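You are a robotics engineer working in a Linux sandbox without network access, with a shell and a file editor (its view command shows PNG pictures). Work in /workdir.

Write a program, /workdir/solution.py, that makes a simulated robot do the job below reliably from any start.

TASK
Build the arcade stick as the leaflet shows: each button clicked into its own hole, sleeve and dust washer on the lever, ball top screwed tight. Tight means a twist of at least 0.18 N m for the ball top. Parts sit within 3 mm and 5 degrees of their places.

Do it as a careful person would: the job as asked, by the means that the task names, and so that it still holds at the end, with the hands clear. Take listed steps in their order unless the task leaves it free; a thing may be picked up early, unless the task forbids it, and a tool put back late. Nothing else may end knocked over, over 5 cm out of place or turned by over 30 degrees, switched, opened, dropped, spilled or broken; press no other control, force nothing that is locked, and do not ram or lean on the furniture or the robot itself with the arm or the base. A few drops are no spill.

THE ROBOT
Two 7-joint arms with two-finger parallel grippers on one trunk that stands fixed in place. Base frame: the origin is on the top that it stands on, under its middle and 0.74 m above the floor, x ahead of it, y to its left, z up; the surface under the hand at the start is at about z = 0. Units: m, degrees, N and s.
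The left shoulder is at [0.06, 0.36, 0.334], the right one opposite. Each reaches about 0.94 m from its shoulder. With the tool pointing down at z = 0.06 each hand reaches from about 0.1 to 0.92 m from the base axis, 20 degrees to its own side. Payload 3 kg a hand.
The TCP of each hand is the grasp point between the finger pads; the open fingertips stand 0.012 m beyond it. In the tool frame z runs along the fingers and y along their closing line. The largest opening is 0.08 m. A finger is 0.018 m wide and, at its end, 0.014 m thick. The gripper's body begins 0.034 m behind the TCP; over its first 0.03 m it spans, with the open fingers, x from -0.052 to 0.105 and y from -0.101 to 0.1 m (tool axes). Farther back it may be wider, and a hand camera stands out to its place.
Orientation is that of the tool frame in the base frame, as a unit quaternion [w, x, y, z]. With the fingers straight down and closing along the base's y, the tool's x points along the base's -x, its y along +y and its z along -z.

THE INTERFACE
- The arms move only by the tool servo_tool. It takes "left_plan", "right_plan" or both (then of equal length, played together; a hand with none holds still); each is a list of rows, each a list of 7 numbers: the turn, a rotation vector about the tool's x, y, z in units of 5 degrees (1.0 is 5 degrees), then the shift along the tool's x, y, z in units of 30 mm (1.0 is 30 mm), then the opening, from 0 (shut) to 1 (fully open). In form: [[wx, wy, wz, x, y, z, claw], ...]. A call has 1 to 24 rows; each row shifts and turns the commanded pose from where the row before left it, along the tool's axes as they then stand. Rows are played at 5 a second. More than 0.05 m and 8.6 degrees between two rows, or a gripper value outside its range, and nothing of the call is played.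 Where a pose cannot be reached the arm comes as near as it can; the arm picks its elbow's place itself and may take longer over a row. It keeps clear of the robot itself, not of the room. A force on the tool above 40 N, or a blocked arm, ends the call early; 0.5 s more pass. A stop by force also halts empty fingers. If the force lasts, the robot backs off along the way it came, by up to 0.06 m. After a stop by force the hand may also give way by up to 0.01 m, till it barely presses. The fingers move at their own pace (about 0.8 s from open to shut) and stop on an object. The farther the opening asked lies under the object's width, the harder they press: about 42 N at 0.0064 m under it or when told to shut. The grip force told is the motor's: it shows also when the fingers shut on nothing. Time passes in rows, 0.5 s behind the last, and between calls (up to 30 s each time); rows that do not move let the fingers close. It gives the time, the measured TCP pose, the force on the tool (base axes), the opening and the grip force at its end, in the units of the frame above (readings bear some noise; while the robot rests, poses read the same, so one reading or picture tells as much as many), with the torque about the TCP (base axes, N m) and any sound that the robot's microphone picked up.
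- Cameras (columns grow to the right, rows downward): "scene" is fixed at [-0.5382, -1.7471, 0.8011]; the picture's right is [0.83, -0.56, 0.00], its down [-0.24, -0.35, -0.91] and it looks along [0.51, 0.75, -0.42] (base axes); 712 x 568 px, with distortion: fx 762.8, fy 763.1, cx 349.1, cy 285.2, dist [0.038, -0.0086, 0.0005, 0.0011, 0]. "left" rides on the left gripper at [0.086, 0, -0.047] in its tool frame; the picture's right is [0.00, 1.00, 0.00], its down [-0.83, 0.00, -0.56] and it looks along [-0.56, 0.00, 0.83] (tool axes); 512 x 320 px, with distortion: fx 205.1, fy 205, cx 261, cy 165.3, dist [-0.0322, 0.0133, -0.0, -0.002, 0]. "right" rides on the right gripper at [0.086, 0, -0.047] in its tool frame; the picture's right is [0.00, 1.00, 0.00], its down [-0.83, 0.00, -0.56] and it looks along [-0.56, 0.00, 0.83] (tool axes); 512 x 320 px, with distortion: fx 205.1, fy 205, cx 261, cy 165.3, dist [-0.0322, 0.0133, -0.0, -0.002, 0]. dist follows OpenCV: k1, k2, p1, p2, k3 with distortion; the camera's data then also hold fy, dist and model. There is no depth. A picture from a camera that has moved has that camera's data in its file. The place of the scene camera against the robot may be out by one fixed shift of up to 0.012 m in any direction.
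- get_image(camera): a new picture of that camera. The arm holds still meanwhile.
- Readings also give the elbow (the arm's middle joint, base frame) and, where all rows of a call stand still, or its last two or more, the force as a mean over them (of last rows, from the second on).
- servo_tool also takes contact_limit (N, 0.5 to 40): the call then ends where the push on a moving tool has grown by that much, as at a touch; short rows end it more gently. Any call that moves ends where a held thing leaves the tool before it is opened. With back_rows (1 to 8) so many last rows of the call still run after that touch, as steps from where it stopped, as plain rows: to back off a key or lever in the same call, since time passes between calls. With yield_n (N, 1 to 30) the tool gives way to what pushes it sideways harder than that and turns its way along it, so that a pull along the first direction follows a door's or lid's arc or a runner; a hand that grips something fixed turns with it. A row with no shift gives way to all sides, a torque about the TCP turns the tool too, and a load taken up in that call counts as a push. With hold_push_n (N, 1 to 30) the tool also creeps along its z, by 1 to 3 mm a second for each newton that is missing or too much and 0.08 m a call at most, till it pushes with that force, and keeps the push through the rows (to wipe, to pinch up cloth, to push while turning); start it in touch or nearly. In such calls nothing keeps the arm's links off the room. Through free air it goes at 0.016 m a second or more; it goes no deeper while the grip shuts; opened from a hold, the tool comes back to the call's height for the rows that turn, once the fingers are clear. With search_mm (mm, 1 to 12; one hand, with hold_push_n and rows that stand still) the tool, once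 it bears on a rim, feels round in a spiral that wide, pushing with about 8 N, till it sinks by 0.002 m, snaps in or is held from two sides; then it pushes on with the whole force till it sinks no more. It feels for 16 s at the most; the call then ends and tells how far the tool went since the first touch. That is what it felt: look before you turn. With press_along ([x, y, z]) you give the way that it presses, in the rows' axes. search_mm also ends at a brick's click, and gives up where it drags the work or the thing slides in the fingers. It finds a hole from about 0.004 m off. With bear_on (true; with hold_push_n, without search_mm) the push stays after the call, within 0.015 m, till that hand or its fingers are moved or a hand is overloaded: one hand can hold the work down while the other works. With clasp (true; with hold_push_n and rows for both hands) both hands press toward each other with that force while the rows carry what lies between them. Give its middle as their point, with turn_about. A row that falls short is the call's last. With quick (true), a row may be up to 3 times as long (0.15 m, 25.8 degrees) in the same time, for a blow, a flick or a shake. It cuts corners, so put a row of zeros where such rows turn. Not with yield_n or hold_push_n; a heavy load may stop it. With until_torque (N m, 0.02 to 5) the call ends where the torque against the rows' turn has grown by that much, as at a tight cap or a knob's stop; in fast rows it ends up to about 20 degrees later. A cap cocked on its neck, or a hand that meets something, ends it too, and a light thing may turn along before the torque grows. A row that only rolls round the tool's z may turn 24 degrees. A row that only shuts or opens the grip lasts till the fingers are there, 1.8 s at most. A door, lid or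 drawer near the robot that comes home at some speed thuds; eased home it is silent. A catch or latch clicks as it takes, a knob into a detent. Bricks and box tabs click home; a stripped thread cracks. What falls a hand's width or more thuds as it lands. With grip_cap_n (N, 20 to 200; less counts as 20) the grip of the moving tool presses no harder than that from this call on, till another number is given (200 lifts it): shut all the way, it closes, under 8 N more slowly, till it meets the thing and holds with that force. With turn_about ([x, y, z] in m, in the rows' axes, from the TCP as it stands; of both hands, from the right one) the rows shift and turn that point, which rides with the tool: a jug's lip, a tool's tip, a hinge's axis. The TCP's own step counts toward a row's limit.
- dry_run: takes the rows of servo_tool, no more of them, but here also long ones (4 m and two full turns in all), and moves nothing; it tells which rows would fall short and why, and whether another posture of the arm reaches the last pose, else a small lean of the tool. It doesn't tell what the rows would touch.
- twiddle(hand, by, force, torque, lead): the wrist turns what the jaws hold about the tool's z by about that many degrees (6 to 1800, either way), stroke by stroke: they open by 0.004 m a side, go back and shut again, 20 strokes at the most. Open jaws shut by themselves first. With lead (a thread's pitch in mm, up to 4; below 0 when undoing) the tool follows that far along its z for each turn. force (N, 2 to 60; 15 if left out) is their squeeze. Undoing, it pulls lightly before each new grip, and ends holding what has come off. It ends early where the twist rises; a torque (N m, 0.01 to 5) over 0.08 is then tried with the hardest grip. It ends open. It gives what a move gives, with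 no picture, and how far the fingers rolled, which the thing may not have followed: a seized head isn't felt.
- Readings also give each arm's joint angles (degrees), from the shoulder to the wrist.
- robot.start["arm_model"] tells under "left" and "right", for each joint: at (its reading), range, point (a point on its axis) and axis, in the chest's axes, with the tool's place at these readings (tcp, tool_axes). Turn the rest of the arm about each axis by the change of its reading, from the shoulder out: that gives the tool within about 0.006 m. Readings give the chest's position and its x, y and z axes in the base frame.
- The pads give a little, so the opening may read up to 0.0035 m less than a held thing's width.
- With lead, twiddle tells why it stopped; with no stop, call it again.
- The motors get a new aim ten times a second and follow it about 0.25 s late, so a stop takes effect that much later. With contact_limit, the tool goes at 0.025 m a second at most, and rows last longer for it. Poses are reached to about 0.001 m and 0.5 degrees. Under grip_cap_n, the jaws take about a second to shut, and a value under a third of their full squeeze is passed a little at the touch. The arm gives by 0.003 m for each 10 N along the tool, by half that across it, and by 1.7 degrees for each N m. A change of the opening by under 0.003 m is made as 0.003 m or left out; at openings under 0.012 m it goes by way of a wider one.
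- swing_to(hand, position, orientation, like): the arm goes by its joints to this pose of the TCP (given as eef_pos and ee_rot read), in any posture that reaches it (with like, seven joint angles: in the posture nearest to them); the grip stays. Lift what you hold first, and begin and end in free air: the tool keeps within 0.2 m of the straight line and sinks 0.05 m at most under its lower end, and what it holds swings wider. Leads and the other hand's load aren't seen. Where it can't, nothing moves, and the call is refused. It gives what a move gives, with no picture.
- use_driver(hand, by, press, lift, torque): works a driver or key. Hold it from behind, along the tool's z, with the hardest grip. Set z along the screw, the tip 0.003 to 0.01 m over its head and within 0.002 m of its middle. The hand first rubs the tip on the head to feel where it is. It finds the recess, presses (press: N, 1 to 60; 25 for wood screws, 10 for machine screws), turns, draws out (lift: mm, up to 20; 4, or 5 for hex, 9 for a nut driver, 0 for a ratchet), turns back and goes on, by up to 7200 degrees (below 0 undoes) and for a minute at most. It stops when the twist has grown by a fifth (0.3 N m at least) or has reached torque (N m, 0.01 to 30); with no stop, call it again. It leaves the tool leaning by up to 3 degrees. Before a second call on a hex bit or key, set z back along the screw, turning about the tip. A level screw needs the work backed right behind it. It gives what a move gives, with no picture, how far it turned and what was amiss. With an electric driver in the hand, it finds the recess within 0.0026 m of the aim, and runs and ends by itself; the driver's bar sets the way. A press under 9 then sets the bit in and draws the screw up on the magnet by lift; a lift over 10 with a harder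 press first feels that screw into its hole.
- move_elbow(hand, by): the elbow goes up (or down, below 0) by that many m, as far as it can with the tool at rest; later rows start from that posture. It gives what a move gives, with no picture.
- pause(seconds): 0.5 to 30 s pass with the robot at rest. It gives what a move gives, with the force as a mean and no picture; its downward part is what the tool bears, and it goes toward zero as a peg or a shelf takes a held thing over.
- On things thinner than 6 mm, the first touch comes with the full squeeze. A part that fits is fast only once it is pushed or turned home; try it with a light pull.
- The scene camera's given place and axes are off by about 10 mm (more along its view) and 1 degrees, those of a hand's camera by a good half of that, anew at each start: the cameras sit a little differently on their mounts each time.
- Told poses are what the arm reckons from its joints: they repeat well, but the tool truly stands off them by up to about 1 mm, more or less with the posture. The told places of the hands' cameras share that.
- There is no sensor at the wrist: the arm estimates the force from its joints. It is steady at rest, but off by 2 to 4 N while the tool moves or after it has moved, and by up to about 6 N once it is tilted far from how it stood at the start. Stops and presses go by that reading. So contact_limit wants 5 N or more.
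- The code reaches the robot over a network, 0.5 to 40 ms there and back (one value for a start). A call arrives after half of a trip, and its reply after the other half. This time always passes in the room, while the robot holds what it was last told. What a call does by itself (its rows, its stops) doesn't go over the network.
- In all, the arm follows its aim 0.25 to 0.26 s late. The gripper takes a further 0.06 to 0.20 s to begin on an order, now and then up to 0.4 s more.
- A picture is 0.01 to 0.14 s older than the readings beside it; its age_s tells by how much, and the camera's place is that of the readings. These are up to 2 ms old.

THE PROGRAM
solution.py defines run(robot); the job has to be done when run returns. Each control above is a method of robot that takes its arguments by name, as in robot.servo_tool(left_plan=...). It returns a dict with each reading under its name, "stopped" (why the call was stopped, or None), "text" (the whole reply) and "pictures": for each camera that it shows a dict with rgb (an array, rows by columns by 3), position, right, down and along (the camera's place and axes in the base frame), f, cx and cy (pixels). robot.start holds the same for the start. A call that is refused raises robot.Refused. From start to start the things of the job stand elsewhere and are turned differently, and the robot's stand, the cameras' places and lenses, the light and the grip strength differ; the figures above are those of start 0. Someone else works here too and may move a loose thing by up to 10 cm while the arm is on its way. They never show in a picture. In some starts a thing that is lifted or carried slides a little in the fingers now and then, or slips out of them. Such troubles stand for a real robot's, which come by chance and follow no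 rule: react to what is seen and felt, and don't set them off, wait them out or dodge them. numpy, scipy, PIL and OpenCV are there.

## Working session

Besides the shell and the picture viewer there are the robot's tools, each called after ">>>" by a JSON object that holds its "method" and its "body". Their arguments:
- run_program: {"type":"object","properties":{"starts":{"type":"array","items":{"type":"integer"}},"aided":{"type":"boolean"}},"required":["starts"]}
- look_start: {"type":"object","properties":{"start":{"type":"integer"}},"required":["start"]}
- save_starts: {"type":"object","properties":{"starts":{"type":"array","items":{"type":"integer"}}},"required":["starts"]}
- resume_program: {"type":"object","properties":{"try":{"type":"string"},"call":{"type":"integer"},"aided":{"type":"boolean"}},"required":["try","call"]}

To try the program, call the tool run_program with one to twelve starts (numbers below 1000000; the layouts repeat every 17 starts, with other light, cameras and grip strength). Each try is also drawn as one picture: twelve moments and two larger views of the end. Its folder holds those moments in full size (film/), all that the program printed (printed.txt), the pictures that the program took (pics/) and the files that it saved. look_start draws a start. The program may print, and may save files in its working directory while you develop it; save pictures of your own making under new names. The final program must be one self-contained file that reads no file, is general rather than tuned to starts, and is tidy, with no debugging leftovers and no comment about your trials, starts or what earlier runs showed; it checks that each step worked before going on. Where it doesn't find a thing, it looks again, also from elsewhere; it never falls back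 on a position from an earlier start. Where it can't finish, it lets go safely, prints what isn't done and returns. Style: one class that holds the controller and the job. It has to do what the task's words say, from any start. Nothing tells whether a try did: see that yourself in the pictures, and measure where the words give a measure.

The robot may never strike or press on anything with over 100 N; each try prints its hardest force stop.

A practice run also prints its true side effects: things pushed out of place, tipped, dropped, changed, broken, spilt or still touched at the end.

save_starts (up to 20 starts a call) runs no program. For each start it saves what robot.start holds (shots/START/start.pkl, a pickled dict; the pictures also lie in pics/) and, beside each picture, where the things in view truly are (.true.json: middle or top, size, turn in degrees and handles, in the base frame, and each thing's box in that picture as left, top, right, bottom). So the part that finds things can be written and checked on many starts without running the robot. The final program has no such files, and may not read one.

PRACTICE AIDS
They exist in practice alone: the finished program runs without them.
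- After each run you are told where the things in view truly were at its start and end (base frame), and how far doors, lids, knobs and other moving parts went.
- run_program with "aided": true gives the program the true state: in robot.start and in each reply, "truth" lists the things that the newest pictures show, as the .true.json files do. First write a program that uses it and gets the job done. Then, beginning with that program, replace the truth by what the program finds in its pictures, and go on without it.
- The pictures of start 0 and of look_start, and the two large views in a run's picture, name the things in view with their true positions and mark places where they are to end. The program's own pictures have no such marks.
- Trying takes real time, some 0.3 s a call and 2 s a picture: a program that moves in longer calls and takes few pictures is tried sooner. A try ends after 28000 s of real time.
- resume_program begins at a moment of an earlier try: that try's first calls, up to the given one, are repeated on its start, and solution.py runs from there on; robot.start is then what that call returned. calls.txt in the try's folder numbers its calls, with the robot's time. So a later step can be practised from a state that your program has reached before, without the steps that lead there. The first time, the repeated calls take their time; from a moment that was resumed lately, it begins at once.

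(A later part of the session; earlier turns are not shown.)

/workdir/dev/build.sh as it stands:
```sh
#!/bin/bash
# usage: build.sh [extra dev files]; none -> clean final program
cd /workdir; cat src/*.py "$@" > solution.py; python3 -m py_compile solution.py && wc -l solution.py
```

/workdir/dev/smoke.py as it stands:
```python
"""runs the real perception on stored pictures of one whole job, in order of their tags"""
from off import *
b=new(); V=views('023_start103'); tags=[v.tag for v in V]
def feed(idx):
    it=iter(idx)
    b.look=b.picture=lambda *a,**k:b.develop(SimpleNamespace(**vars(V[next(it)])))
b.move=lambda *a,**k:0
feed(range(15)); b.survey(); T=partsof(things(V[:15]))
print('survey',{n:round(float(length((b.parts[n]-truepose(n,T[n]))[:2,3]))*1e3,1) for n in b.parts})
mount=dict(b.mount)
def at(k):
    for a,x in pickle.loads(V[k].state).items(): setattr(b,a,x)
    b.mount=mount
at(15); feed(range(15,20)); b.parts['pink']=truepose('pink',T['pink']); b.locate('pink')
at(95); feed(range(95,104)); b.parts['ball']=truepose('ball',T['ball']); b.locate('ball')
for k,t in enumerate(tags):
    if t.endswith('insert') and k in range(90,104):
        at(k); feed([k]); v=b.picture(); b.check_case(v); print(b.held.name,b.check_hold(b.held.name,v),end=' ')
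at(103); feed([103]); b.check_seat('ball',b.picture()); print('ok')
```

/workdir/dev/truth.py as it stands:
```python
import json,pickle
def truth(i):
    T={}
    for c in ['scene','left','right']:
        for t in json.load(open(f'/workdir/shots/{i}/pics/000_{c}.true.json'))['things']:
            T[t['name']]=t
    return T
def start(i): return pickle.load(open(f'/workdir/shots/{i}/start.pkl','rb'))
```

```bash
cd /workdir && cat src/4_see.py src/5_case.py src/6_room.py
```

```text
    # Pictures

    def picture(self, hand):
        shot = self.act("get_image", camera=hand)["pictures"][hand]
        told = pose(shot["position"])
        told[:3, :3] = np.transpose([shot["right"], shot["down"], shot["along"]])
        lens = np.array([[shot["f"], 0, shot["cx"]], [0, shot.get("fy", shot["f"]), shot["cy"]],
                         [0, 0, 1]])
        return self.develop(SimpleNamespace(
            hand=hand, rgb=np.asarray(shot["rgb"]), told=told, lens=lens,
            distortion=np.array(shot.get("dist", np.zeros(5)), float), tool=self.tool(hand),
            width=self.width(hand), joints={side: self.joints(side) for side in HANDS}))

    def develop(self, view):
        """Balances the colours on the grey fingers and adds the maps that the searches need."""
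        fingers = [(0.009, side * (view.width / 2 + y), z)
                   for side in (-1, 1) for y, z in ((0.013, -0.017), (0.016, -0.024))]
        greys = sample(blur(view.rgb, 2), self.pixels(view, carry(view.tool, [fingers])))[0]
        white = self.white[view.hand] = self.white[view.hand] + greys.sum(0) * (self.held is None)
        view.image = view.rgb * np.float32(white.mean() / white)
        hue, saturation, value = cv2.split(cv2.cvtColor(blur(view.image, 0.7), cv2.COLOR_RGB2HSV))
        view.value = value / view.image.mean()
        view.like = cache(partial(likeness, hue, saturation, view.value))
        grey = view.image.mean(2)
        view.vivid = blur(3 * view.image - 2 * grey[..., None], 0.7)
        view.lines = blur(grey, 0.6) - blur(grey, 1.2)
        view.robot = np.zeros(grey.shape, np.float32)
        for hand in HANDS:
            own = hand == view.hand
            centres, radii = self.balls(hand, view.joints[hand][None], view.width if own else OPENING,
                                        np.zeros((0, 4)))
            for centre, radius in zip(carry(np.linalg.inv(self.eye(view)), centres[0]), radii):
                if centre[2] > 0.4 * length(centre) + radius:
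                    rim = centre + radius * circle(12) @ facing(centre)[:3, :3].T
                    cv2.fillConvexPoly(view.robot, project(view, rim).round().astype(np.int32), 1)
        return view

    def eye(self, view, mount=None):
        return view.told @ nudged(np.eye(4), self.mount[view.hand] if mount is None else mount)

    def pixels(self, view, points):
        return project(view, carry(np.linalg.inv(self.eye(view)), points))

    def shown(self, view, pixels, on_robot=False):
        """Whether pixels lie in the picture and, unless they are meant to be on it, off the robot."""
        inside = ((pixels > 2) & (pixels < np.array(view.rgb.shape[1::-1]) - 3)).all(-1)
        column, row = np.moveaxis((pixels * inside[..., None]).round().astype(int), -1, 0)
        return inside & (view.robot[row, column] <= on_robot)

    def gather(self, views, points, images):
        """The mean of the images at each point, over the views that see it, and how many do."""
        total, count = 0, 0
        for view, image in zip(views, images):
            pixels = self.pixels(view, points)
            seen = self.shown(view, pixels) & ~self.hidden(view, points)
            total, count = total + sample(image, pixels) * seen, count + seen
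        return total / np.maximum(count, 1), count

    def hidden(self, view, points):
        """Whether the panel or a leaflet lies between the camera and each point."""
        behind = np.zeros(np.shape(points)[:-1], bool)
        plates = [] if self.case is None else [(shifted(self.case, -0.003 * UP), CASE)]
        for plate, halves in plates + [(leaflet, LEAFLET) for leaflet in self.leaflets]:
            eye, ends = (carry(np.linalg.inv(plate), ends) for ends in (self.eye(view)[:3, 3], points))
            beyond = ends[..., 2:] / eye[2]
            crossing = (ends - eye * beyond) / np.maximum(1 - beyond, 1)
            behind |= (beyond[..., 0] < 0) & (np.abs(crossing) < halves + 0.002).all(-1)
        return behind

    def spot(self, views, name, halves, height):
        """The pose of the level rectangle that is most like the named thing, and its score."""
        points = lattice(np.arange(-0.15, 0.85, 0.005), np.arange(-1.1, 0.7, 0.005), height)
        like = self.gather(views, points, [view.like(name) for view in views])[0]
        patch, scores = lattice(*[np.arange(-36, 37) * 0.005] * 2, 0), []
        for yaw in range(0, 180, 5):
            beyond = (np.abs(carry(pose(yaw=-yaw), patch)) - halves)[..., :2].max(-1)
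            inside, around = beyond < 0, (beyond >= 0) & (beyond < 0.02)
            scores.append(cv2.filter2D(like, -1, inside / inside.sum() - around / around.sum()))
        turn, x, y = np.unravel_index(np.argmax(scores), np.shape(scores))
        return pose(points[x, y], 5 * turn), np.max(scores)

    def align(self, views, things, give, reaches, state=None):
        """Fits a state so that the marks of some things fall on what the pictures show.

        A thing is a pair of functions. place(state, view) is its pose in the camera's frame.
        marks(view, that pose) gives its points, their tangents, and a response to rows of pixels
        across them, which peaks at the mark and passes 1 if that is plain. give is how far each
        entry of the state may plausibly be from zero, reaches how many pixels each round searches.
        Returns the state and, for each thing and view, the share of marks that are met.
        """
        def match(place, marks, view):
            thing, steps = place(state, view), np.arange(-reach, reach + 0.01, 0.125)
            points, tangents, respond = marks(view, thing)
            pixels = project(view, carry(thing, points))
            across = unit(project(view, carry(thing, points + 1e-4 * tangents)) - pixels) @ [[0, -1], [1, 0]]
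            response = respond(pixels[:, None] + steps[:, None] * across[:, None], across[:, None])
            peak = (response * (1 - 0.25 * (steps / reach) ** 2 * (reach > 2))).argmax(1)
            plain = (response.max(1) > 1) & (peak > 0) & (peak < len(steps) - 1)
            lines = np.c_[points, across, (pixels * across).sum(1) + steps[peak], plain]
            return lines[self.shown(view, pixels, on_robot=marks == self.pad_marks)]

        def misses(trial):
            return [(project(view, carry(place(trial, view), lines[:, :3])) * lines[:, 3:5]).sum(1) - lines[:, 5]
                    for (place, _, view), lines in zip(sights, matches)]

        sights = [(*thing, view) for thing, view in product(things, views)]
        state = np.zeros(len(give)) if state is None else np.array(state)
        for reach in reaches:
            matches = [match(*sight) for sight in sights]
            plain = np.concatenate(matches)[:, 6]
            for scale in (reach, reach / 3, reach / 5):
                miss = np.concatenate(misses(state))
                slopes = np.array([np.concatenate(misses(state + 1e-3 * step)) - miss
                                   for step in np.diag(give)]) * 1e3
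                weighted = slopes * plain / (1 + (miss / scale) ** 2)
                state -= give * np.linalg.solve(weighted @ slopes.T + np.eye(len(give)),
                                                weighted @ miss + state / give)
        self.last = matches, misses(state)
        return state, np.array([(lines[:, 6] / (1 + (miss / 0.4 / reach) ** 4)).sum() / max(len(miss), 12)
                                for lines, miss in zip(matches, misses(state))])

    def blocked(self, tools, target, but=None):
        """For each pose of a tool, whether something stands between its camera and the target."""
        lenses = carry(np.asarray(tools), [LENS])
        sights = target + np.linspace(0.15, 0.95, 17)[:, None] * (lenses - target)
        return prism_distance(sights, self.obstacles(but)).min((1, 2)) < 0.008

    def look(self, hand, target, distance, yaw=0, tilt=LENS_TILT, name=None):
        """Takes a picture of the target from a new place, as near to that side as the arm can."""
        options = list(product((0, 20, -20, 45, -45, 75, -75, 120, -120, 180),
                               (0, -15, 15, -30, 30), (0, 0.05, 0.12)))
        tools = []
        for turn, nod, back in options:
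            tool = hand_pose((0, 0, 0), yaw + turn, tilt + nod)
            aim = tool @ pose(LENS, 0, -LENS_TILT) @ [0.08 * distance, 0, distance + back, 1]
            tools.append(shifted(tool, target - aim[:3]))
        tools = np.array(tools)
        self.park(OTHER[hand])
        costs, joints = self.rate(hand, tools[:, None], self.obstacles(), None, self.load[hand])
        costs += np.abs(options) @ [1 / 40, 1 / 25, 10] + length(joints - self.joints(hand)) / 200
        costs += 4 * ramp(length(carry(tools - self.tool(hand), [LENS])[:, 0]), 0.1, 0.03)
        costs += 2 * ramp(tools[:, 0, 3], 0.15, 0.03) + self.mishaps * self.random.random(len(costs))
        costs += 0 if name is None else 5 * self.blocked(tools, target, name)
        if not np.isfinite(costs.min()):
            raise RuntimeError(f"the {hand} camera can't be brought there")
        self.swing(hand, joints[costs.argmin()])
        return self.picture(hand)

    # Finding the case

    def case_marks(self, view, case):
        """The white rings on the panel, as far as no button and no held part hides them."""
        spokes = np.tile(circle(40), (len(RINGS), 1))
        rings = np.repeat(RINGS, 40, 0)
        points = rings * [1, 1, 0] + rings[:, 2:] * spokes
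        sight = np.linalg.inv(case)[:3, 3] - points
        free = np.ones(len(points), bool)
        for name, (radius, height) in product(HOLES, ((0.0175, 0.0035), (0.013, 0.009))):
            if name in self.done:
                free &= length((points + sight * height / sight[:, 2:])[:, :2] - HOLES[name]) > radius
        for *centre, radius in self.load[view.hand]:
            centre = carry(np.linalg.inv(self.eye(view) @ case) @ view.tool, centre)
            free &= length(np.cross(centre - points, unit(sight))) > radius
        return points[free], np.cross(UP, spokes[free]), lambda pixels, _: sample(view.lines, pixels) / 2.5

    def pad_marks(self, view, _):
        """The edges of the black pads on the grey fingers."""
        edges = np.linspace(PAD_EDGE[:-1], PAD_EDGE[1:], 16)[3:-3].reshape(-1, 3) + (0, view.width / 2, 0)
        tangents = np.tile(unit(np.diff(PAD_EDGE, axis=0)), (10, 1))
        grey = blur(view.image.mean(2), 0.6)
        return (np.r_[edges, edges * (1, -1, 1)], np.r_[tangents, tangents * (-1, 1, -1)],
                lambda pixels, out: (sample(grey, pixels + out) - sample(grey, pixels - out)) / 15)

    def fit_case(self, view, guess, give, reaches):
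        """The case's pose near the guess, or None if the picture doesn't bear it out."""
        def place(state, view):
            return np.linalg.inv(self.eye(view)) @ nudged(guess, state)

        state, met = self.align([view], [(place, self.case_marks)],
                                give * np.array([1, 1, 1, FIXED, FIXED, 5]), reaches)
        return nudged(guess, state) if met[0] > 0.5 else None

    def sight_case(self, view):
        """The case's pose as this one picture has it, or None."""
        guess = self.spot([view], "case", CASE - 0.008, PANEL)[0]
        lines = blur(np.clip(view.lines, -3, 8), 0.8)
        shifts = lattice(*[np.arange(-0.024, 0.025, 0.002)] * 2, 0).reshape(-1, 1, 3)
        best = -np.inf
        for flip, turn, rise in product((0, 180), np.arange(-6, 7, 1.5), (-0.008, 0, 0.008)):
            trial = guess @ pose(rise * UP, flip + turn)
            points = self.case_marks(view, np.linalg.inv(self.eye(view)) @ trial)[0][::2]
            pixels = self.pixels(view, carry(trial, points) + shifts)
            scores = (sample(lines, pixels) * self.shown(view, pixels)).mean(1)
            if scores.max() > best:
                best, case = scores.max(), shifted(trial, shifts[scores.argmax(), 0])
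        return self.fit_case(view, case, 0.01, (3, 2, 1.5))

    def calibrate(self, views, sightings):
        """Finds how a camera sits on its mount, and the case, from views of the case and the pads."""
        def place(state, view):
            return np.linalg.inv(self.eye(view, state[:6])) @ nudged(case, state[6:])

        def pads(state, view):
            return np.linalg.inv(self.eye(view, state[:6])) @ view.told @ rig

        rig = np.mean([np.linalg.inv(view.told) @ view.tool for view in views], 0)
        case = shifted(sightings[-1], (PANEL - sightings[-1][2, 3]) * UP)
        give = np.array([0.008] * 3 + [0.01] * 3 + [0.02, 0.02, 2e-4, FIXED, FIXED, 0.05])
        slopes = np.concatenate([np.c_[
            view.told[:3, :3], np.cross(view.told[:3, :3].T, case[:3, 3] - view.told[:3, 3]).T,
            -np.eye(3), np.zeros((3, 3))] for view in views]) * give / 0.001
        gaps = np.concatenate([case[:3, 3] - seen[:3, 3] for seen in sightings]) / 0.001
        state = give * np.linalg.solve(slopes.T @ slopes + np.eye(12), slopes.T @ gaps)
        state, met = self.align(views, [(place, self.case_marks), (pads, self.pad_marks)], give,
                                (6, 3, 2, 1.5), state)
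        return state[:6], nudged(case, state[6:]), met[:len(views)]

    # Finding what is in the way

    def leaflet_marks(self, view, _):
        """The rim of a white leaflet."""
        def respond(pixels, out):
            return 25 * np.min([sample(paper, pixels - inner * out) - sample(paper, pixels + outer * out)
                                for inner, outer in ((0.75, 0.75), (1.5, 3))], 0)

        paper = blur(view.image[..., 2] / view.image.mean(), 0.5)
        corners = np.array([(1, 1, 0), (1, -1, 0), (-1, -1, 0), (-1, 1, 0), (1, 1, 0)]) * LEAFLET
        rim = np.linspace(corners[:-1], corners[1:], 22)[1:-1].reshape(-1, 3)
        return rim, np.tile(unit(np.diff(corners, axis=0)), (20, 1)), respond

    def find_leaflets(self, views):
        """The poses of the leaflets that face the robot."""
        def place(state, view):
            return np.linalg.inv(self.eye(view)) @ nudged(plate, state)

        cell, rises = 0.004, np.linspace(-1, 1, 9)
        xs, ys = np.arange(0.2, 0.8, cell), np.arange(-1.5, 0.8, cell)
        height = -LEAFLET[0] * np.sin(np.radians(LEAFLET_PITCH))
        papers = [cv2.morphologyEx(blur(view.image[..., 2] / view.image.mean(), 0.5),
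                                   cv2.MORPH_CLOSE, np.ones((3, 3))) for view in views]
        slopes = np.zeros((len(rises), 2, len(xs), len(ys)))
        for slope, rise in zip(slopes, rises):
            count = 0.5
            for view, paper in zip(views, papers):
                pixels = self.pixels(view, lattice(xs, ys, height * (1 + rise)))
                seen = self.shown(view, pixels)
                slope += np.clip(np.gradient(blur(sample(paper, pixels), 0.8)), -0.05, 0.05) * seen
                count = count + seen
            slope /= 0.05 * count
        marks = [(k, side, 1, -side) for k in range(len(rises)) for side in (-1, 1)] + [
            (k, side, 0, -rises[k]) for k in (0, -1) for side in np.linspace(-0.9, 0.9, 10)]
        yaws = np.arange(-20, 21, 2)
        scores = np.zeros((len(yaws), len(xs), len(ys)))
        for (score, yaw), (k, side, axis, sign) in product(zip(scores, yaws), marks):
            offset = carry(pose(yaw=yaw, pitch=LEAFLET_PITCH), LEAFLET * (rises[k], side, 0))[:2]
            score += sign * np.roll(slopes[k, axis], -np.round(offset / cell).astype(int), (0, 1))
        leaflets = []
        while scores.max() > 0.37 * len(marks):
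            turn, x, y = np.unravel_index(scores.argmax(), scores.shape)
            plate = pose((xs[x], ys[y], height), yaws[turn], LEAFLET_PITCH)
            state, _ = self.align(views, [(place, self.leaflet_marks)],
                                  np.array([0.01, 0.01, FIXED, FIXED, FIXED, 0.03]), (4, 2))
            leaflets.append(nudged(plate, state))
            scores[..., np.abs(ys - ys[y]) < 2 * LEAFLET[1] - 0.02] = 0
        return leaflets

    def map_room(self, views):
        """Replaces the first, cautious idea of the room by what the views show."""
        self.leaflets = self.find_leaflets(views)
        self.scenery = []
        for plate in self.leaflets:
            prop = plate @ pose(pitch=-LEAFLET_PITCH) @ pose((0.06, 0, -plate[2, 3]))
            self.scenery += [prism(plate, LEAFLET), prism(prop, (0.06, 0.15, plate[2, 3] + 0.01))]
        points = lattice(np.arange(0.14, WALLS[0], 0.005), np.arange(-1, WALLS[1], 0.005), 0)
        wood, desk = (self.gather(views, points, [view.like(kind) for view in views])[0]
                      for kind in ("wood", "desk"))
        bare = wood + desk * (desk[12:60].sum(0) > 0.3 * wood[12:60].sum(0))
        lined, _ = self.gather(views, points, [
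            cv2.dilate(length(view.vivid - blur(view.vivid, 3)), np.ones((3, 3))) for view in views])
        known = [prism(self.case, CASE)] + [
            prism(plate @ pose(pitch=-LEAFLET_PITCH) @ pose((0.2, 0, 0)), (0.28, LEAFLET[1], 1))
            for plate in self.leaflets] + self.find_block(views)
        self.bare = points[::6, ::6][cv2.erode(bare * (lined < 30), np.ones((13, 13)))[::6, ::6] > 0.7]
        strange = (bare < 0.25) & (points[..., 0] > 0.2) & (prism_distance(points, known).min(-1) > 0.01)
        strange = cv2.morphologyEx(strange.astype(np.uint8), cv2.MORPH_OPEN, np.ones((11, 11)))
        for first in range(0, len(points), 8):
            band = strange[first:first + 8]
            for y, x, across, deep, _ in cv2.connectedComponentsWithStats(band)[2][1:]:
                near, far = points[first + x, y], points[first + x + deep - 1, y + across - 1]
                height = np.interp(far[0], (0.55, 0.63), (0.07, 0.29))
                self.scenery.append(prism(pose((near + far) / 2), (far - near) / 2 + (0.003, 0.003, height)))

    def find_block(self, views):
        """Notes where the peg block stands, if the views show it."""
        middle, score = self.spot(views, "block", BLOCK, BLOCK[2])
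        self.block = [prism(shifted(middle, -BLOCK[2] * UP), BLOCK)] + [
            prism(middle @ pose((x, 0, 0)), (0.008, 0.008, 0.017), 0.008) for x in (-0.07, 0.07)]
        self.block *= bool(score > 0.3)
        return self.block
```

```bash
cd /workdir && cat src/7_parts.py src/8_survey.py; sed -n 36,56p src/2_arm.py; cat dev/hook.py
```

```text
    # Finding the parts

    def part_marks(self, name, view, part):
        """A part's outline against its background."""
        def respond(pixels, out):
            inner, outer = sample(view.vivid, pixels - out), sample(view.vivid, pixels + out)
            contrast = length(inner - outer) / (length(inner + outer).mean(1)[:, None] + 100)
            crest = contrast >= np.maximum(np.roll(contrast, 1, 1), np.roll(contrast, -1, 1))
            within = np.max([sample(like, pixels - k * out) for k in (1, 3)], 0)
            beyond = sample(like, pixels + 2 * out)
            return 10 * np.tanh(6 * contrast) * crest * (0.15 + within) * (1 - 0.8 * beyond)

        like, points = view.like(name), surface(name)
        sunk = self.hidden(view, carry(self.eye(view) @ part, points) - 0.003 * UP)
        points = points if sunk.mean() > 0.9 else points[~sunk]
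        flat = project(view, carry(part, points))
        flat = (flat - flat.mean(0)) @ np.linalg.inv(np.linalg.cholesky(np.cov(flat.T) + 1e-6 * np.eye(2))).T
        sector = (np.arctan2(flat[:, 1], flat[:, 0]) * 20 / np.pi % 40).astype(int)
        order = np.argsort(sector + length(flat) / 100)
        points = points[order[np.diff(sector[order], append=99) > 0]]
        return points, unit(np.roll(points, -1, 0) - np.roll(points, 1, 0)), respond

    def fit_part(self, name, views, guess, give, reaches=(6, 3, 2.5)):
        """A part's pose near the guess, and how well outline and colour bear it out in each view.

        give is how far it may be shifted along its own axes and turned about them.
        """
        def place(state, view):
            return np.linalg.inv(self.eye(view)) @ guess @ nudged(np.eye(4), state)

        state, met = self.align(views, [(place, partial(self.part_marks, name))],
                                np.maximum(np.r_[give, np.zeros(6 - len(give))], FIXED), reaches)
        part = guess @ nudged(np.eye(4), state)
        for k, view in enumerate(views):
            like, seen = self.gather([view], carry(part, 0.8 * surface(name)[None, ::7]), [view.like(name)])
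            met[k] *= ramp(like.sum() / max(seen.sum(), 1), 0.15, 0.5)
        return part, met

    def candidates(self, name, views, most):
        """The likeliest places of a loose part, best first: blobs of its colour and size."""
        shape, sizes = SHAPES[name], 2.5 * 1.4 ** np.arange(8)
        blobs = []
        for view in views:
            like = view.like(name)
            if name in ("white", "washer"):
                like = like * (ramp(view.value, 0.5, 1.7) if name == "white" else ramp(view.value, 0.1, 0.35))
            rows, columns = np.indices(like.shape)
            sights = np.stack([columns, rows, np.ones_like(rows)], -1) @ np.linalg.inv(view.lens).T
            eye = self.eye(view)
            size = (shape.size * view.lens[0, 0] * np.maximum(-sights @ eye[2, :3], 0.1)
                    / (eye[2, 3] - 0.03) * np.sqrt(length(sights)))
            steps = np.clip(np.log(size / sizes[0]) / np.log(1.4), 0, len(sizes) - 1).round()
            blob = np.zeros_like(like)
            for step in np.unique(steps).astype(int):
                around = surroundings(blur(like, 0.3 * sizes[step]), 1.7 * sizes[step])
                blob += (steps == step) * (blur(like, 0.6 * sizes[step]) - around[5:].mean(0))
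            blobs.append(np.maximum(blob, 0))
        points = lattice(np.arange(-0.05, WALLS[0], 0.004), np.arange(-1, WALLS[1], 0.004), 0)
        from_case = prism_distance(points + 0.01 * UP, [prism(self.case, CASE)])[..., 0]
        layers = [points + (height + PANEL * (from_case < 0))[..., None] * UP
                  for height in (0.004, 0.016, 0.026)]
        scores = np.array([mean * count / (count + 1.0) for mean, count in
                           (self.gather(views, layer, blobs) for layer in layers)])
        scores *= ramp(from_case, 0.8, 0.25) * (prism_distance(points, self.scenery).min(-1) > -0.01)
        if name == "sleeve" and "ball" in self.parts:
            scores *= length((points - self.parts["ball"][:3, 3])[..., :2]) > 0.022
        found = []
        while len(found) < most and scores.max() > 0.05:
            layer, x, y = np.unravel_index(scores.argmax(), scores.shape)
            found.append(layers[layer][x, y])
            scores[:, length(points - points[x, y]) < 0.04] = 0
        # On its head, the white button looks as grey as the washer.
        return found + self.candidates("washer", views, 2) if name == "white" and self.mishaps else found

    # Looking round

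    def find_case(self):
        """Looks for the case from above, first where it was last seen."""
        places = [(0.33, y, 0) for y in (-0.3, 0.05, -0.6, 0.35, -0.15)]
        if self.case is not None:
            places.insert(0, self.case[:3, 3])
        for place in places:
            hand = self.hand_for(place)
            case = self.sight_case(self.look(hand, place, 0.28 if place[2] else 0.5, 0, 30))
            if case is not None:
                self.case = shifted(case, (PANEL - case[2, 3]) * UP)
                return
        raise RuntimeError("the case can't be found")

    def sweep(self, hand):
        """Wide views of the table on this hand's side of the case."""
        side = 1 if hand == "left" else -1
        y = self.case[1, 3] + 0.2 * side
        return [self.look(hand, (x, y, 0), distance, yaw * side, tilt) for x, distance, yaw, tilt
                in ((0.25, 0.42, 0, 34), (0.48, 0.5, 0, 10), (0.48, 0.48, -90, 34))]

    def tour(self, hand):
        """Calibrates a hand's camera on the case; returns the wide views taken on the way."""
        for _ in range(4):
            wide = self.sweep(hand)
            near = [self.look(hand, self.case[:3, 3], 0.26, yaw, tilt)
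                    for yaw, tilt in ((-70, 10), (0, 30), (70, 10), (0, -5))]
            sightings = [(view, self.sight_case(view)) for view in wide + near]
            sightings = [(view, case) for view, case in sightings if case is not None]
            if len(sightings) >= 4:
                mount, case, met = self.calibrate(*zip(*sightings))
                if met.min() > 0.3 and met.mean() > 0.6:
                    self.mount[hand], self.case = mount, case
                    return [self.develop(view) for view in wide]
            self.find_case()
        raise RuntimeError(f"the {hand} camera doesn't show the case plainly")

    def survey(self):
        """Finds the case, how the cameras sit, what is in the way and where the parts are."""
        for hand in HANDS:
            tool = self.tool(hand)
            self.move(hand, shifted(tool, max(0.4 - tool[2, 3], 0.01) * UP))
        self.find_case()
        views = self.tour("right") + self.tour("left")
        self.map_room(views)
        self.spot_parts(views)
        return True

    def spot_parts(self, views):
        """Notes for each loose part where the views suggest that it is; returns all likely places."""
        hints = {}
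        for name in reversed([name for name in SHAPES if name not in self.done]):
            hints[name] = self.candidates(name, views, 5)
            self.parts.pop(name, None)
            if hints[name]:
                self.parts[name] = self.fit_part(name, views, pose(hints[name][0]), [0.01] * 3, (4, 2, 1.5))[0]
        return hints

    def hand_for(self, place):
        """The hand that is at ease at a place; one that is already at work is preferred."""
        def unease(hand):
            reach = length((place - self.shoulder[hand])[:2])
            return (np.interp(reach, (0.13, 0.25, 0.45, 0.65, 0.95), (0.7, 0.15, 0, 0.15, 0.7))
                    + 0.1 * self.parked(hand) + 0.05 * self.mishaps * self.random.random())

        return min(HANDS, key=unease) if self.held is None else self.held.hand

    def locate(self, name):
        """Finds a part's pose from close by, searching the table if it isn't where it was."""
        before = self.parts.pop(name, None)
        places = [] if before is None else [before[:3, 3]]
        for again in (False, True):
            if again:
                self.find_case()
                places = self.spot_parts(self.sweep("right") + self.sweep("left"))[name]
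                self.parts.pop(name, None)
            for place in places:
                part, views = self.examine(name, place, before)
                if part is not None and length(part[:2, 3] - place[:2]) > 0.04:
                    part, views = self.examine(name, part[:3, 3], before)
                if part is not None:
                    self.parts[name] = part
                    if name == "ball":
                        views += self.look_round(name, views[0].hand, part[:3, 3], ((130, -15), (0, 80), (-130, -15)))
                        self.parts[name] = self.find_bore(rolled(before, part), views, 0.2)
                    return
        raise RuntimeError("it can't be found")

    def look_round(self, name, hand, place, sides):
        yaw = bearing(place - self.shoulder[hand]) + self.random.uniform(-20, 20)
        return [self.look(hand, place, 0.2, yaw + turn, tilt, name) for turn, tilt in sides]

    def examine(self, name, place, before):
        """Two close views of a place, and the part's pose if they show it.

        The farther that is from where it was before, the plainer it has to be.
        """
        views = self.look_round(name, self.hand_for(place), place, ((-55, -2), (55, -2)))
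        part, merit = self.recognise(name, views, place)
        if before is not None:
            merit += 0.15 * ramp(length((part - before)[:2, 3]), 0.2, 0.05)
        return part if merit > 0.65 - 0.15 * ramp(self.mishaps, 0, 10) else None, views

    def support(self, place, margin=0.0):
        """The height of what lies under a place, or within a margin of it."""
        tops = [prism(shifted(self.case, -PANEL * UP), CASE)] + self.block[:1]
        return max([0] + [top[14] for top in tops if prism_distance(place * [1, 1, 0], [top]) < margin])

    def recognise(self, name, views, expected):
        """A part's likeliest pose in close views, of all the ways that it can lie, and how plain it is."""
        best, score = None, -np.inf
        for lying, place in product((False, True), [expected] + self.candidates(name, views, 3)):
            floors = {self.support(place, margin) for margin in (-0.008, 0.012)}
            rests = [(tilt, floor + height) for (tilt, height), floor in product(SHAPES[name].rests, floors)]
            rests += [(0, PANEL + SHAPES[name].seat)] * bool(max(floors) > 0.9 * PANEL)
            for (tilt, height), yaw in product(rests, range(0, 360, 45 if lying else 360)):
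                if lying == (0 < tilt < 180):
                    part, merit = self.try_rest(name, views, pose((*place[:2], height), yaw, tilt), lying)
                    if merit > score:
                        best, score = part, merit
            if score > 0.75:
                break
        return best, score

    def try_rest(self, name, views, guess, lying):
        """Fits a part that rests as guessed; returns its pose and how well that matches the views."""
        part, met = self.fit_part(name, views, guess, [*level(guess, 0.01) + 0.002, 0.5 * lying, 0.05 * lying],
                                  (9, 5, 3, 2.5))
        rise = part[2, 3] - guess[2, 3]
        if not lying and abs(rise) < 0.005:
            part, met = self.fit_part(name, views, shifted(part, -rise * UP), level(part, 0.01), (3, 2.5))
        merit = met.mean() - 0.08 * fallen(guess) - ramp(abs(rise), 0.002, 0.04)
        if name == "sleeve" and lying:
            # A plug looks the same, but a lead of its colour runs on from one end.
            ends = part[:3, 3] - 0.004 * UP + 0.03 * circle(90)[np.argsort(np.abs(circle(90) @ part[:3, 2]))[-32:]]
            merit -= self.gather(views, ends[None], [view.like(name) for view in views])[0].max() / 2
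        return part, merit

    def find_bore(self, ball, views, least):
        """The ball's pose with its foot at the dark bore; where that isn't seen, it stays as guessed."""
        spokes = unit(self.random.normal(size=(90, 90, 3)))
        points = ball[:3, 3] + BALL.foot * spokes
        dark, seen = 0, 0.3
        for view in views:
            red = blur(view.image[..., 0], 0.5) + 10
            hollow = blur(1 - red / surroundings(red, 5)[1], 0.8).clip(0)
            pixels = self.pixels(view, points)
            weight = self.shown(view, pixels) * ramp(
                (spokes * unit(self.eye(view)[:3, 3] - points)).sum(-1), 0.2, 0.6)
            dark, seen = dark + weight * sample(hollow, pixels), seen + weight
        scores = (dark / seen).ravel()
        self.bore = scores.max()
        return facing(-spokes.reshape(-1, 3)[scores.argmax()], ball[:3, 3]) if scores.max() > least else ball

    def inspect_ball(self):
        """Shows the underside of the held ball to the other hand's camera."""
        hand, viewer, views = self.held.hand, OTHER[self.held.hand], []
        self.swing(hand, FACING)
        for turn in (-120, 0, 120):
            self.swing(viewer, FACING + turn * np.eye(7)[6])
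            views.append(self.picture(viewer))
            views[-1].robot[:] = 0
        ball = self.fit_part("ball", views, self.tool(hand) @ self.held.part, [0.005] * 3, (9, 5, 3))[0]
        self.held.part[:3, :3] = self.tool(hand)[:3, :3].T @ self.find_bore(ball, views, 0.3)[:3, :3]
        self.park(viewer)


    def tool(self, hand):
        matrix = pose(self.readings[f"{hand}_eef_pos"])
        turn = Rotation.from_quat(self.readings[f"{hand}_ee_rot"], scalar_first=True)
        matrix[:3, :3] = turn.as_matrix()
        return matrix

    def joints(self, hand):
        return np.array(self.readings[f"{hand}_joint angles"])

    def width(self, hand):
        return self.readings[f"{hand}_gripper_width"]

    def frames(self, hand, joints):
        """The poses of the seven links and of the tool, for any array of postures."""
        angles = np.radians(joints * JOINT_SIGN[hand] + JOINT_ZERO)
        cos, sin, one = np.cos(angles), np.sin(angles), np.ones_like(angles)
        a, d, ca, sa = np.array(LINKS).T
        steps = np.stack([cos, -sin, 0 * one, a * one,
                          sin * ca, cos * ca, -sa * one, -d * sa * one,
                          sin * sa, cos * sa, ca * one, d * ca * one,


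# ---------------- development hooks ----------------
import pickle as _pk, time as _tm, traceback as _tb
np.set_printoptions(suppress=True, precision=4, linewidth=220)
_log = open("log.txt", "w")
_print=print
def log(*a): _print(*a, file=_log, flush=True)
_B = ArcadeStickBuilder; _LIMIT=[2200]
_act, _pic = _B.act, _B.picture
_B.ncall = 0; _B.npic = 0
def _act2(self, control, **k):
    self.ncall += 1
    if self.readings.get('time',0)>_LIMIT[0]: raise TimeoutError
    t0=_tm.time()
    try:
        r = _act(self, control, **k)
    except self.robot.Refused as e:
        self.ncall -= 1; log("  REFUSED %.1fs"%(_tm.time()-t0), control, str(e)[:200], np.round(k.get("like", 0)), np.round(k.get("position", 0), 3)); raise
    if control == "dry_run":
        if any("would fall" in a for a in r): log("  DRY", r["text"][:200])
    elif control != "get_image":
        h = k.get("hand") or ("left" if "left_plan" in k else "right")
        ex = {a: v for a, v in r.items() if not a.startswith(("left_", "right_", "chest", "left joints", "right joints")) and a not in ("time", "text", "pictures", "truth", "stops so far") and v}
        op = {a: v for a, v in k.items() if a not in ("hand", "position", "orientation", "like") and "plan" not in a}
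        if control == "swing_to": op = "dq %.0f" % np.abs(self.joints(h) - k["like"]).max(), self.joints(h).round().tolist()
        log(f"  #{self.ncall} t={r.get('time', 0):.1f} {control[:5]} {h[0]} n{len(k.get(h + '_plan', []))}", self.tool(h)[:3, 3], "w", self.width(h), "F", np.array(self.readings[h+"_ft_force"]), "T", self.readings[h + "_ft_torque"], op or "", ex or "")
    return r
def _pic2(self, hand):
    v = _pic(self, hand)
    v.truth = self.readings.get("truth"); v.n = self.npic; self.npic += 1
    v.tag = "/".join(f.name for f in _tb.extract_stack()[:-1] if f.name not in ("new", "look"))[-28:]
    d = {k: getattr(v, k) for k in ("hand", "rgb", "told", "lens", "distortion", "tool", "width", "joints", "truth", "n", "tag")}
    d["state"] = _pk.dumps({k: getattr(self, k, None) for k in ("mount", "case", "parts", "done", "scenery", "leaflets", "block", "bare", "white", "held", "load", "opening")})
    with open("views.pkl", "ab") as f: _pk.dump(d, f)
    log(f"  #{self.ncall} PIC {v.n} {hand} {v.tag}")
    return v
_B.act, _B.picture = _act2, _pic2
def _short(n): return {'shaft':'sleeve','dust':'washer','arcade':'case'}.get(n.split()[0],n.split()[0])
def tru(b,name):
    for t in b.readings.get('truth') or []:
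        if _short(t['name'])==name and any(k in t['name'] for k in('button','ball','washer','sleeve','case')):
            return f"TRUE {t['centre']} tilt {t.get('tilt')} yaw {t.get('yaw')} z {t.get('foot_top_z')}"
    return ''
def _wrap(fn,after):
    old=getattr(_B,fn)
    def new(self,*a,**k):
        t=_tm.process_time(); r=old(self,*a,**k); s=after(self,r,*a,**k)
        if s is not None: log(f"{fn} [{_tm.process_time()-t:.1f}s]",*s)
        return r
    setattr(_B,fn,new)
_wrap('fit_part',lambda s,r,n,v,g,*a,**k:_fits.append(r) if a[1:]==((8,4,2.5),) else (n,len(v),r[0][:3,3],'d',((r[0]-g)[:3,3]*1e3).round(1),'lean %.0f'%lean(r[0][:3,2]),'met',r[1].round(2),tru(s,n)))
_wrap('fit_case',lambda s,r,v,g,gv,*a:None if gv>.005 and r is not None else('NONE',) if r is None else (r[:3,3],'%.2f'%bearing(r[:3,0]),'d',((r-g)[:3,3]*1e3).round(1),tru(s,'case')))
_wrap('calibrate',lambda s,r,*a:(r[0],r[1][:3,3],r[2].round(2)))
_wrap('plan_taking',lambda s,r,*a:(r.hand,'rough'*bool(r.rough),'roll %.0f'%np.degrees(np.arcsin(r.way[-1][2,1])),'%.1f'%r.cost,'yaw %.0f tilt %.0f'%(bearing(r.way[-1][:3,1])-90,np.degrees(np.arcsin(r.way[-1][2,0]))),r.joints.round()))
_wrap('find_bore',lambda s,r,*a:(s.bore,r[:3,2],lean(r[:3,2]),tru(s,'ball')))
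_wrap('recognise',lambda s,r,n,*a:(n,(r[0][:3,3],r[0][:3,2]),'m%.2f'%r[1],tru(s,n)))
_wrap('route',lambda s,r,*a:(len(r),) if len(r)>1 else None)
_fits=[]
def _inhand(s,r,n,v):
    e=v.tool@s.held.part; p,m=max(_fits,key=lambda f:f[1][0]-8*length((f[0]-e)[:3,3])) if _fits else (e,[0]); _fits.clear()
    t=[t for t in v.truth or [] if _short(t['name'])==n and 'plug' not in t['name'] and 'lead' not in t['name']]
    tr=(carry(np.linalg.inv(v.tool),np.add(t[0]['centre'],(0,0,.0088*(n in HOLES))))*1e3).round(1) if t else ''
    return n,r,'held',(s.held.part[:3,3]*1e3).round(1),'fit',((np.linalg.inv(v.tool)@p)[:3,3]*1e3).round(1),'%.2f'%m[0],'slant %.0f'%lean(-s.held.part[:3,2]),'true',tr,t and t[0].get('tilt'),'w',v.width,'grip',s.readings[v.hand+'_grip_force']
_wrap('check_hold',_inhand)
_print=print
def print(*a): log('SAY',*a)
_inst=_B.persist
def _inst2(s,n,f): log('=====',n,'call',s.ncall,'pic',s.npic,'t',s.readings.get('time')); return _inst(s,n,f)
_B.persist=_inst2
def run(robot):
    t0=_tm.time(); b=ArcadeStickBuilder(robot)
    try: b.build()
    except Exception: log(_tb.format_exc()); _print('EXC')
    _print('real %.0f'%(_tm.time()-t0),'done',len(b.done))
```

```bash
cd /workdir && dev/build.sh && timeout 500 python3 dev/smoke.py | tail -5 && timeout 500 python3 dev/mock.py '[2,6,12]' | tail -8 && dev/build.sh dev/hook.py; df -h /workdir | tail -1; du -sh runs
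```

```text
1574 solution.py
survey {'ball': 0.3, 'washer': 1.0, 'sleeve': 0.9, 'white': 0.5, 'orange': 0.7, 'blue': 1.2, 'yellow': 0.3, 'teal': 1.0, 'pink': 1.0}
washer True ball True ok
12.011565923690796
1649 solution.py
/dev/vda        252G  6.7G   75G   9% /
5.0G	runs
```

```bash
cd /workdir && dev/build.sh && time (timeout 560 python3 -u dev/mock.py '[2]' 2>&1 | tail -8); cat dev/mock.py | tail -30; ps aux --sort=-%cpu | head -5
```

```text
1574 solution.py
11.692375421524048
    if not os.path.exists(f):
        b0.map_room([V[k] for k in(1,2,3,8,9,10)]); pickle.dump({k:getattr(b0,k) for k in('scenery','leaflets','block','bare','case')},open(f,'wb'))
    r=Fake(i); b=r.b=ArcadeStickBuilder(r); b.__dict__.update(pickle.load(open(f,'rb')))
    for h in HANDS: b.readings.update(r.set(h,PARKED[h]))
    b.parts={n:off.truepose(n,t) for n,t in off.partsof(T).items()}
    b.picture=lambda h:SimpleNamespace(tool=b.tool(h),hand=h,truth=None,width=0,robot=np.zeros(1))
    b.fit_part=lambda n,v,g,*a,**k:(g,np.ones(len(v))); b.fit_case=lambda v,g,*a:g
    b.check_hold=lambda *a:True; b.find_bore=lambda p,*v:p; b.find_case=lambda:0
    loc=b.locate
    def locate(n):
        r.name=n; p=r.p=b.parts.setdefault(n,getattr(r,"p",0)).copy(); b.recognise=lambda *a:(p,1)
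        if p[2,3]<SHAPES[n].foot and p[2,2]>.9: p[2,3]=SHAPES[n].foot
        loc(n)
    b.locate=locate
    return b
def play(b,n):
    out=[]; ap=ArcadeStickBuilder.approach
    def approach(p):
        out.append('%s%s %.1f t%.0f r%.0f'%(sys._getframe(1).f_code.co_name[:2],p.hand[0].upper()+'f'*int(abs(p.joints[4])>100),p.cost,*np.degrees(np.arcsin(p.way[-1][2,:2])))); ap(b,p)
    b.approach=approach; G['print']=lambda *a:out.append('!'+a[0].split(':')[-1]) if 'N m' not in a[0] else 0
    if b.persist(n,partial(b.advance,n)): b.done.append(n)
    else: out=out[:6]+['FAIL']; b.held=None; b.load={h:np.zeros((0,4)) for h in HANDS}
    return out
if __name__=='__main__':
    for i in eval(sys.argv[1]):
        b=make(i); t0=time.time()
        for n in SHAPES:
            o=play(b,n)
            if len(sys.argv)>2 or any(x[:2] in('se','FA') or x[0]=='!' or float(x.split()[1])>8 for x in o): P(i,n,*o,sep=' | ')
    P(time.time()-t0)
USER       PID %CPU %MEM    VSZ   RSS TTY      STAT START   TIME COMMAND
root        51  1.8  0.0      0     0 ?        S    Dec23  10:29 [kswapd0]
root         1  0.4  0.3  67364 14472 ?        S<Ll Dec23   2:25 /process_api --firecracker-init --addr 0.0.0.0:2024 --max-ws-buffer-size 32768 --block-local-connections --log-vsock-port 5002 --control-vsock-port 5001 --listen-vsock-port 2024 --tcp-readiness-only --auth-required
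root     16531  0.2  0.0      0     0 ?        I    07:42   0:11 [kdamond.0]
real	0m12.305s
user	0m12.309s
sys	0m0.167s
```

```bash
cd /workdir && dev/build.sh dev/hook.py
```

```text
1649 solution.py
```

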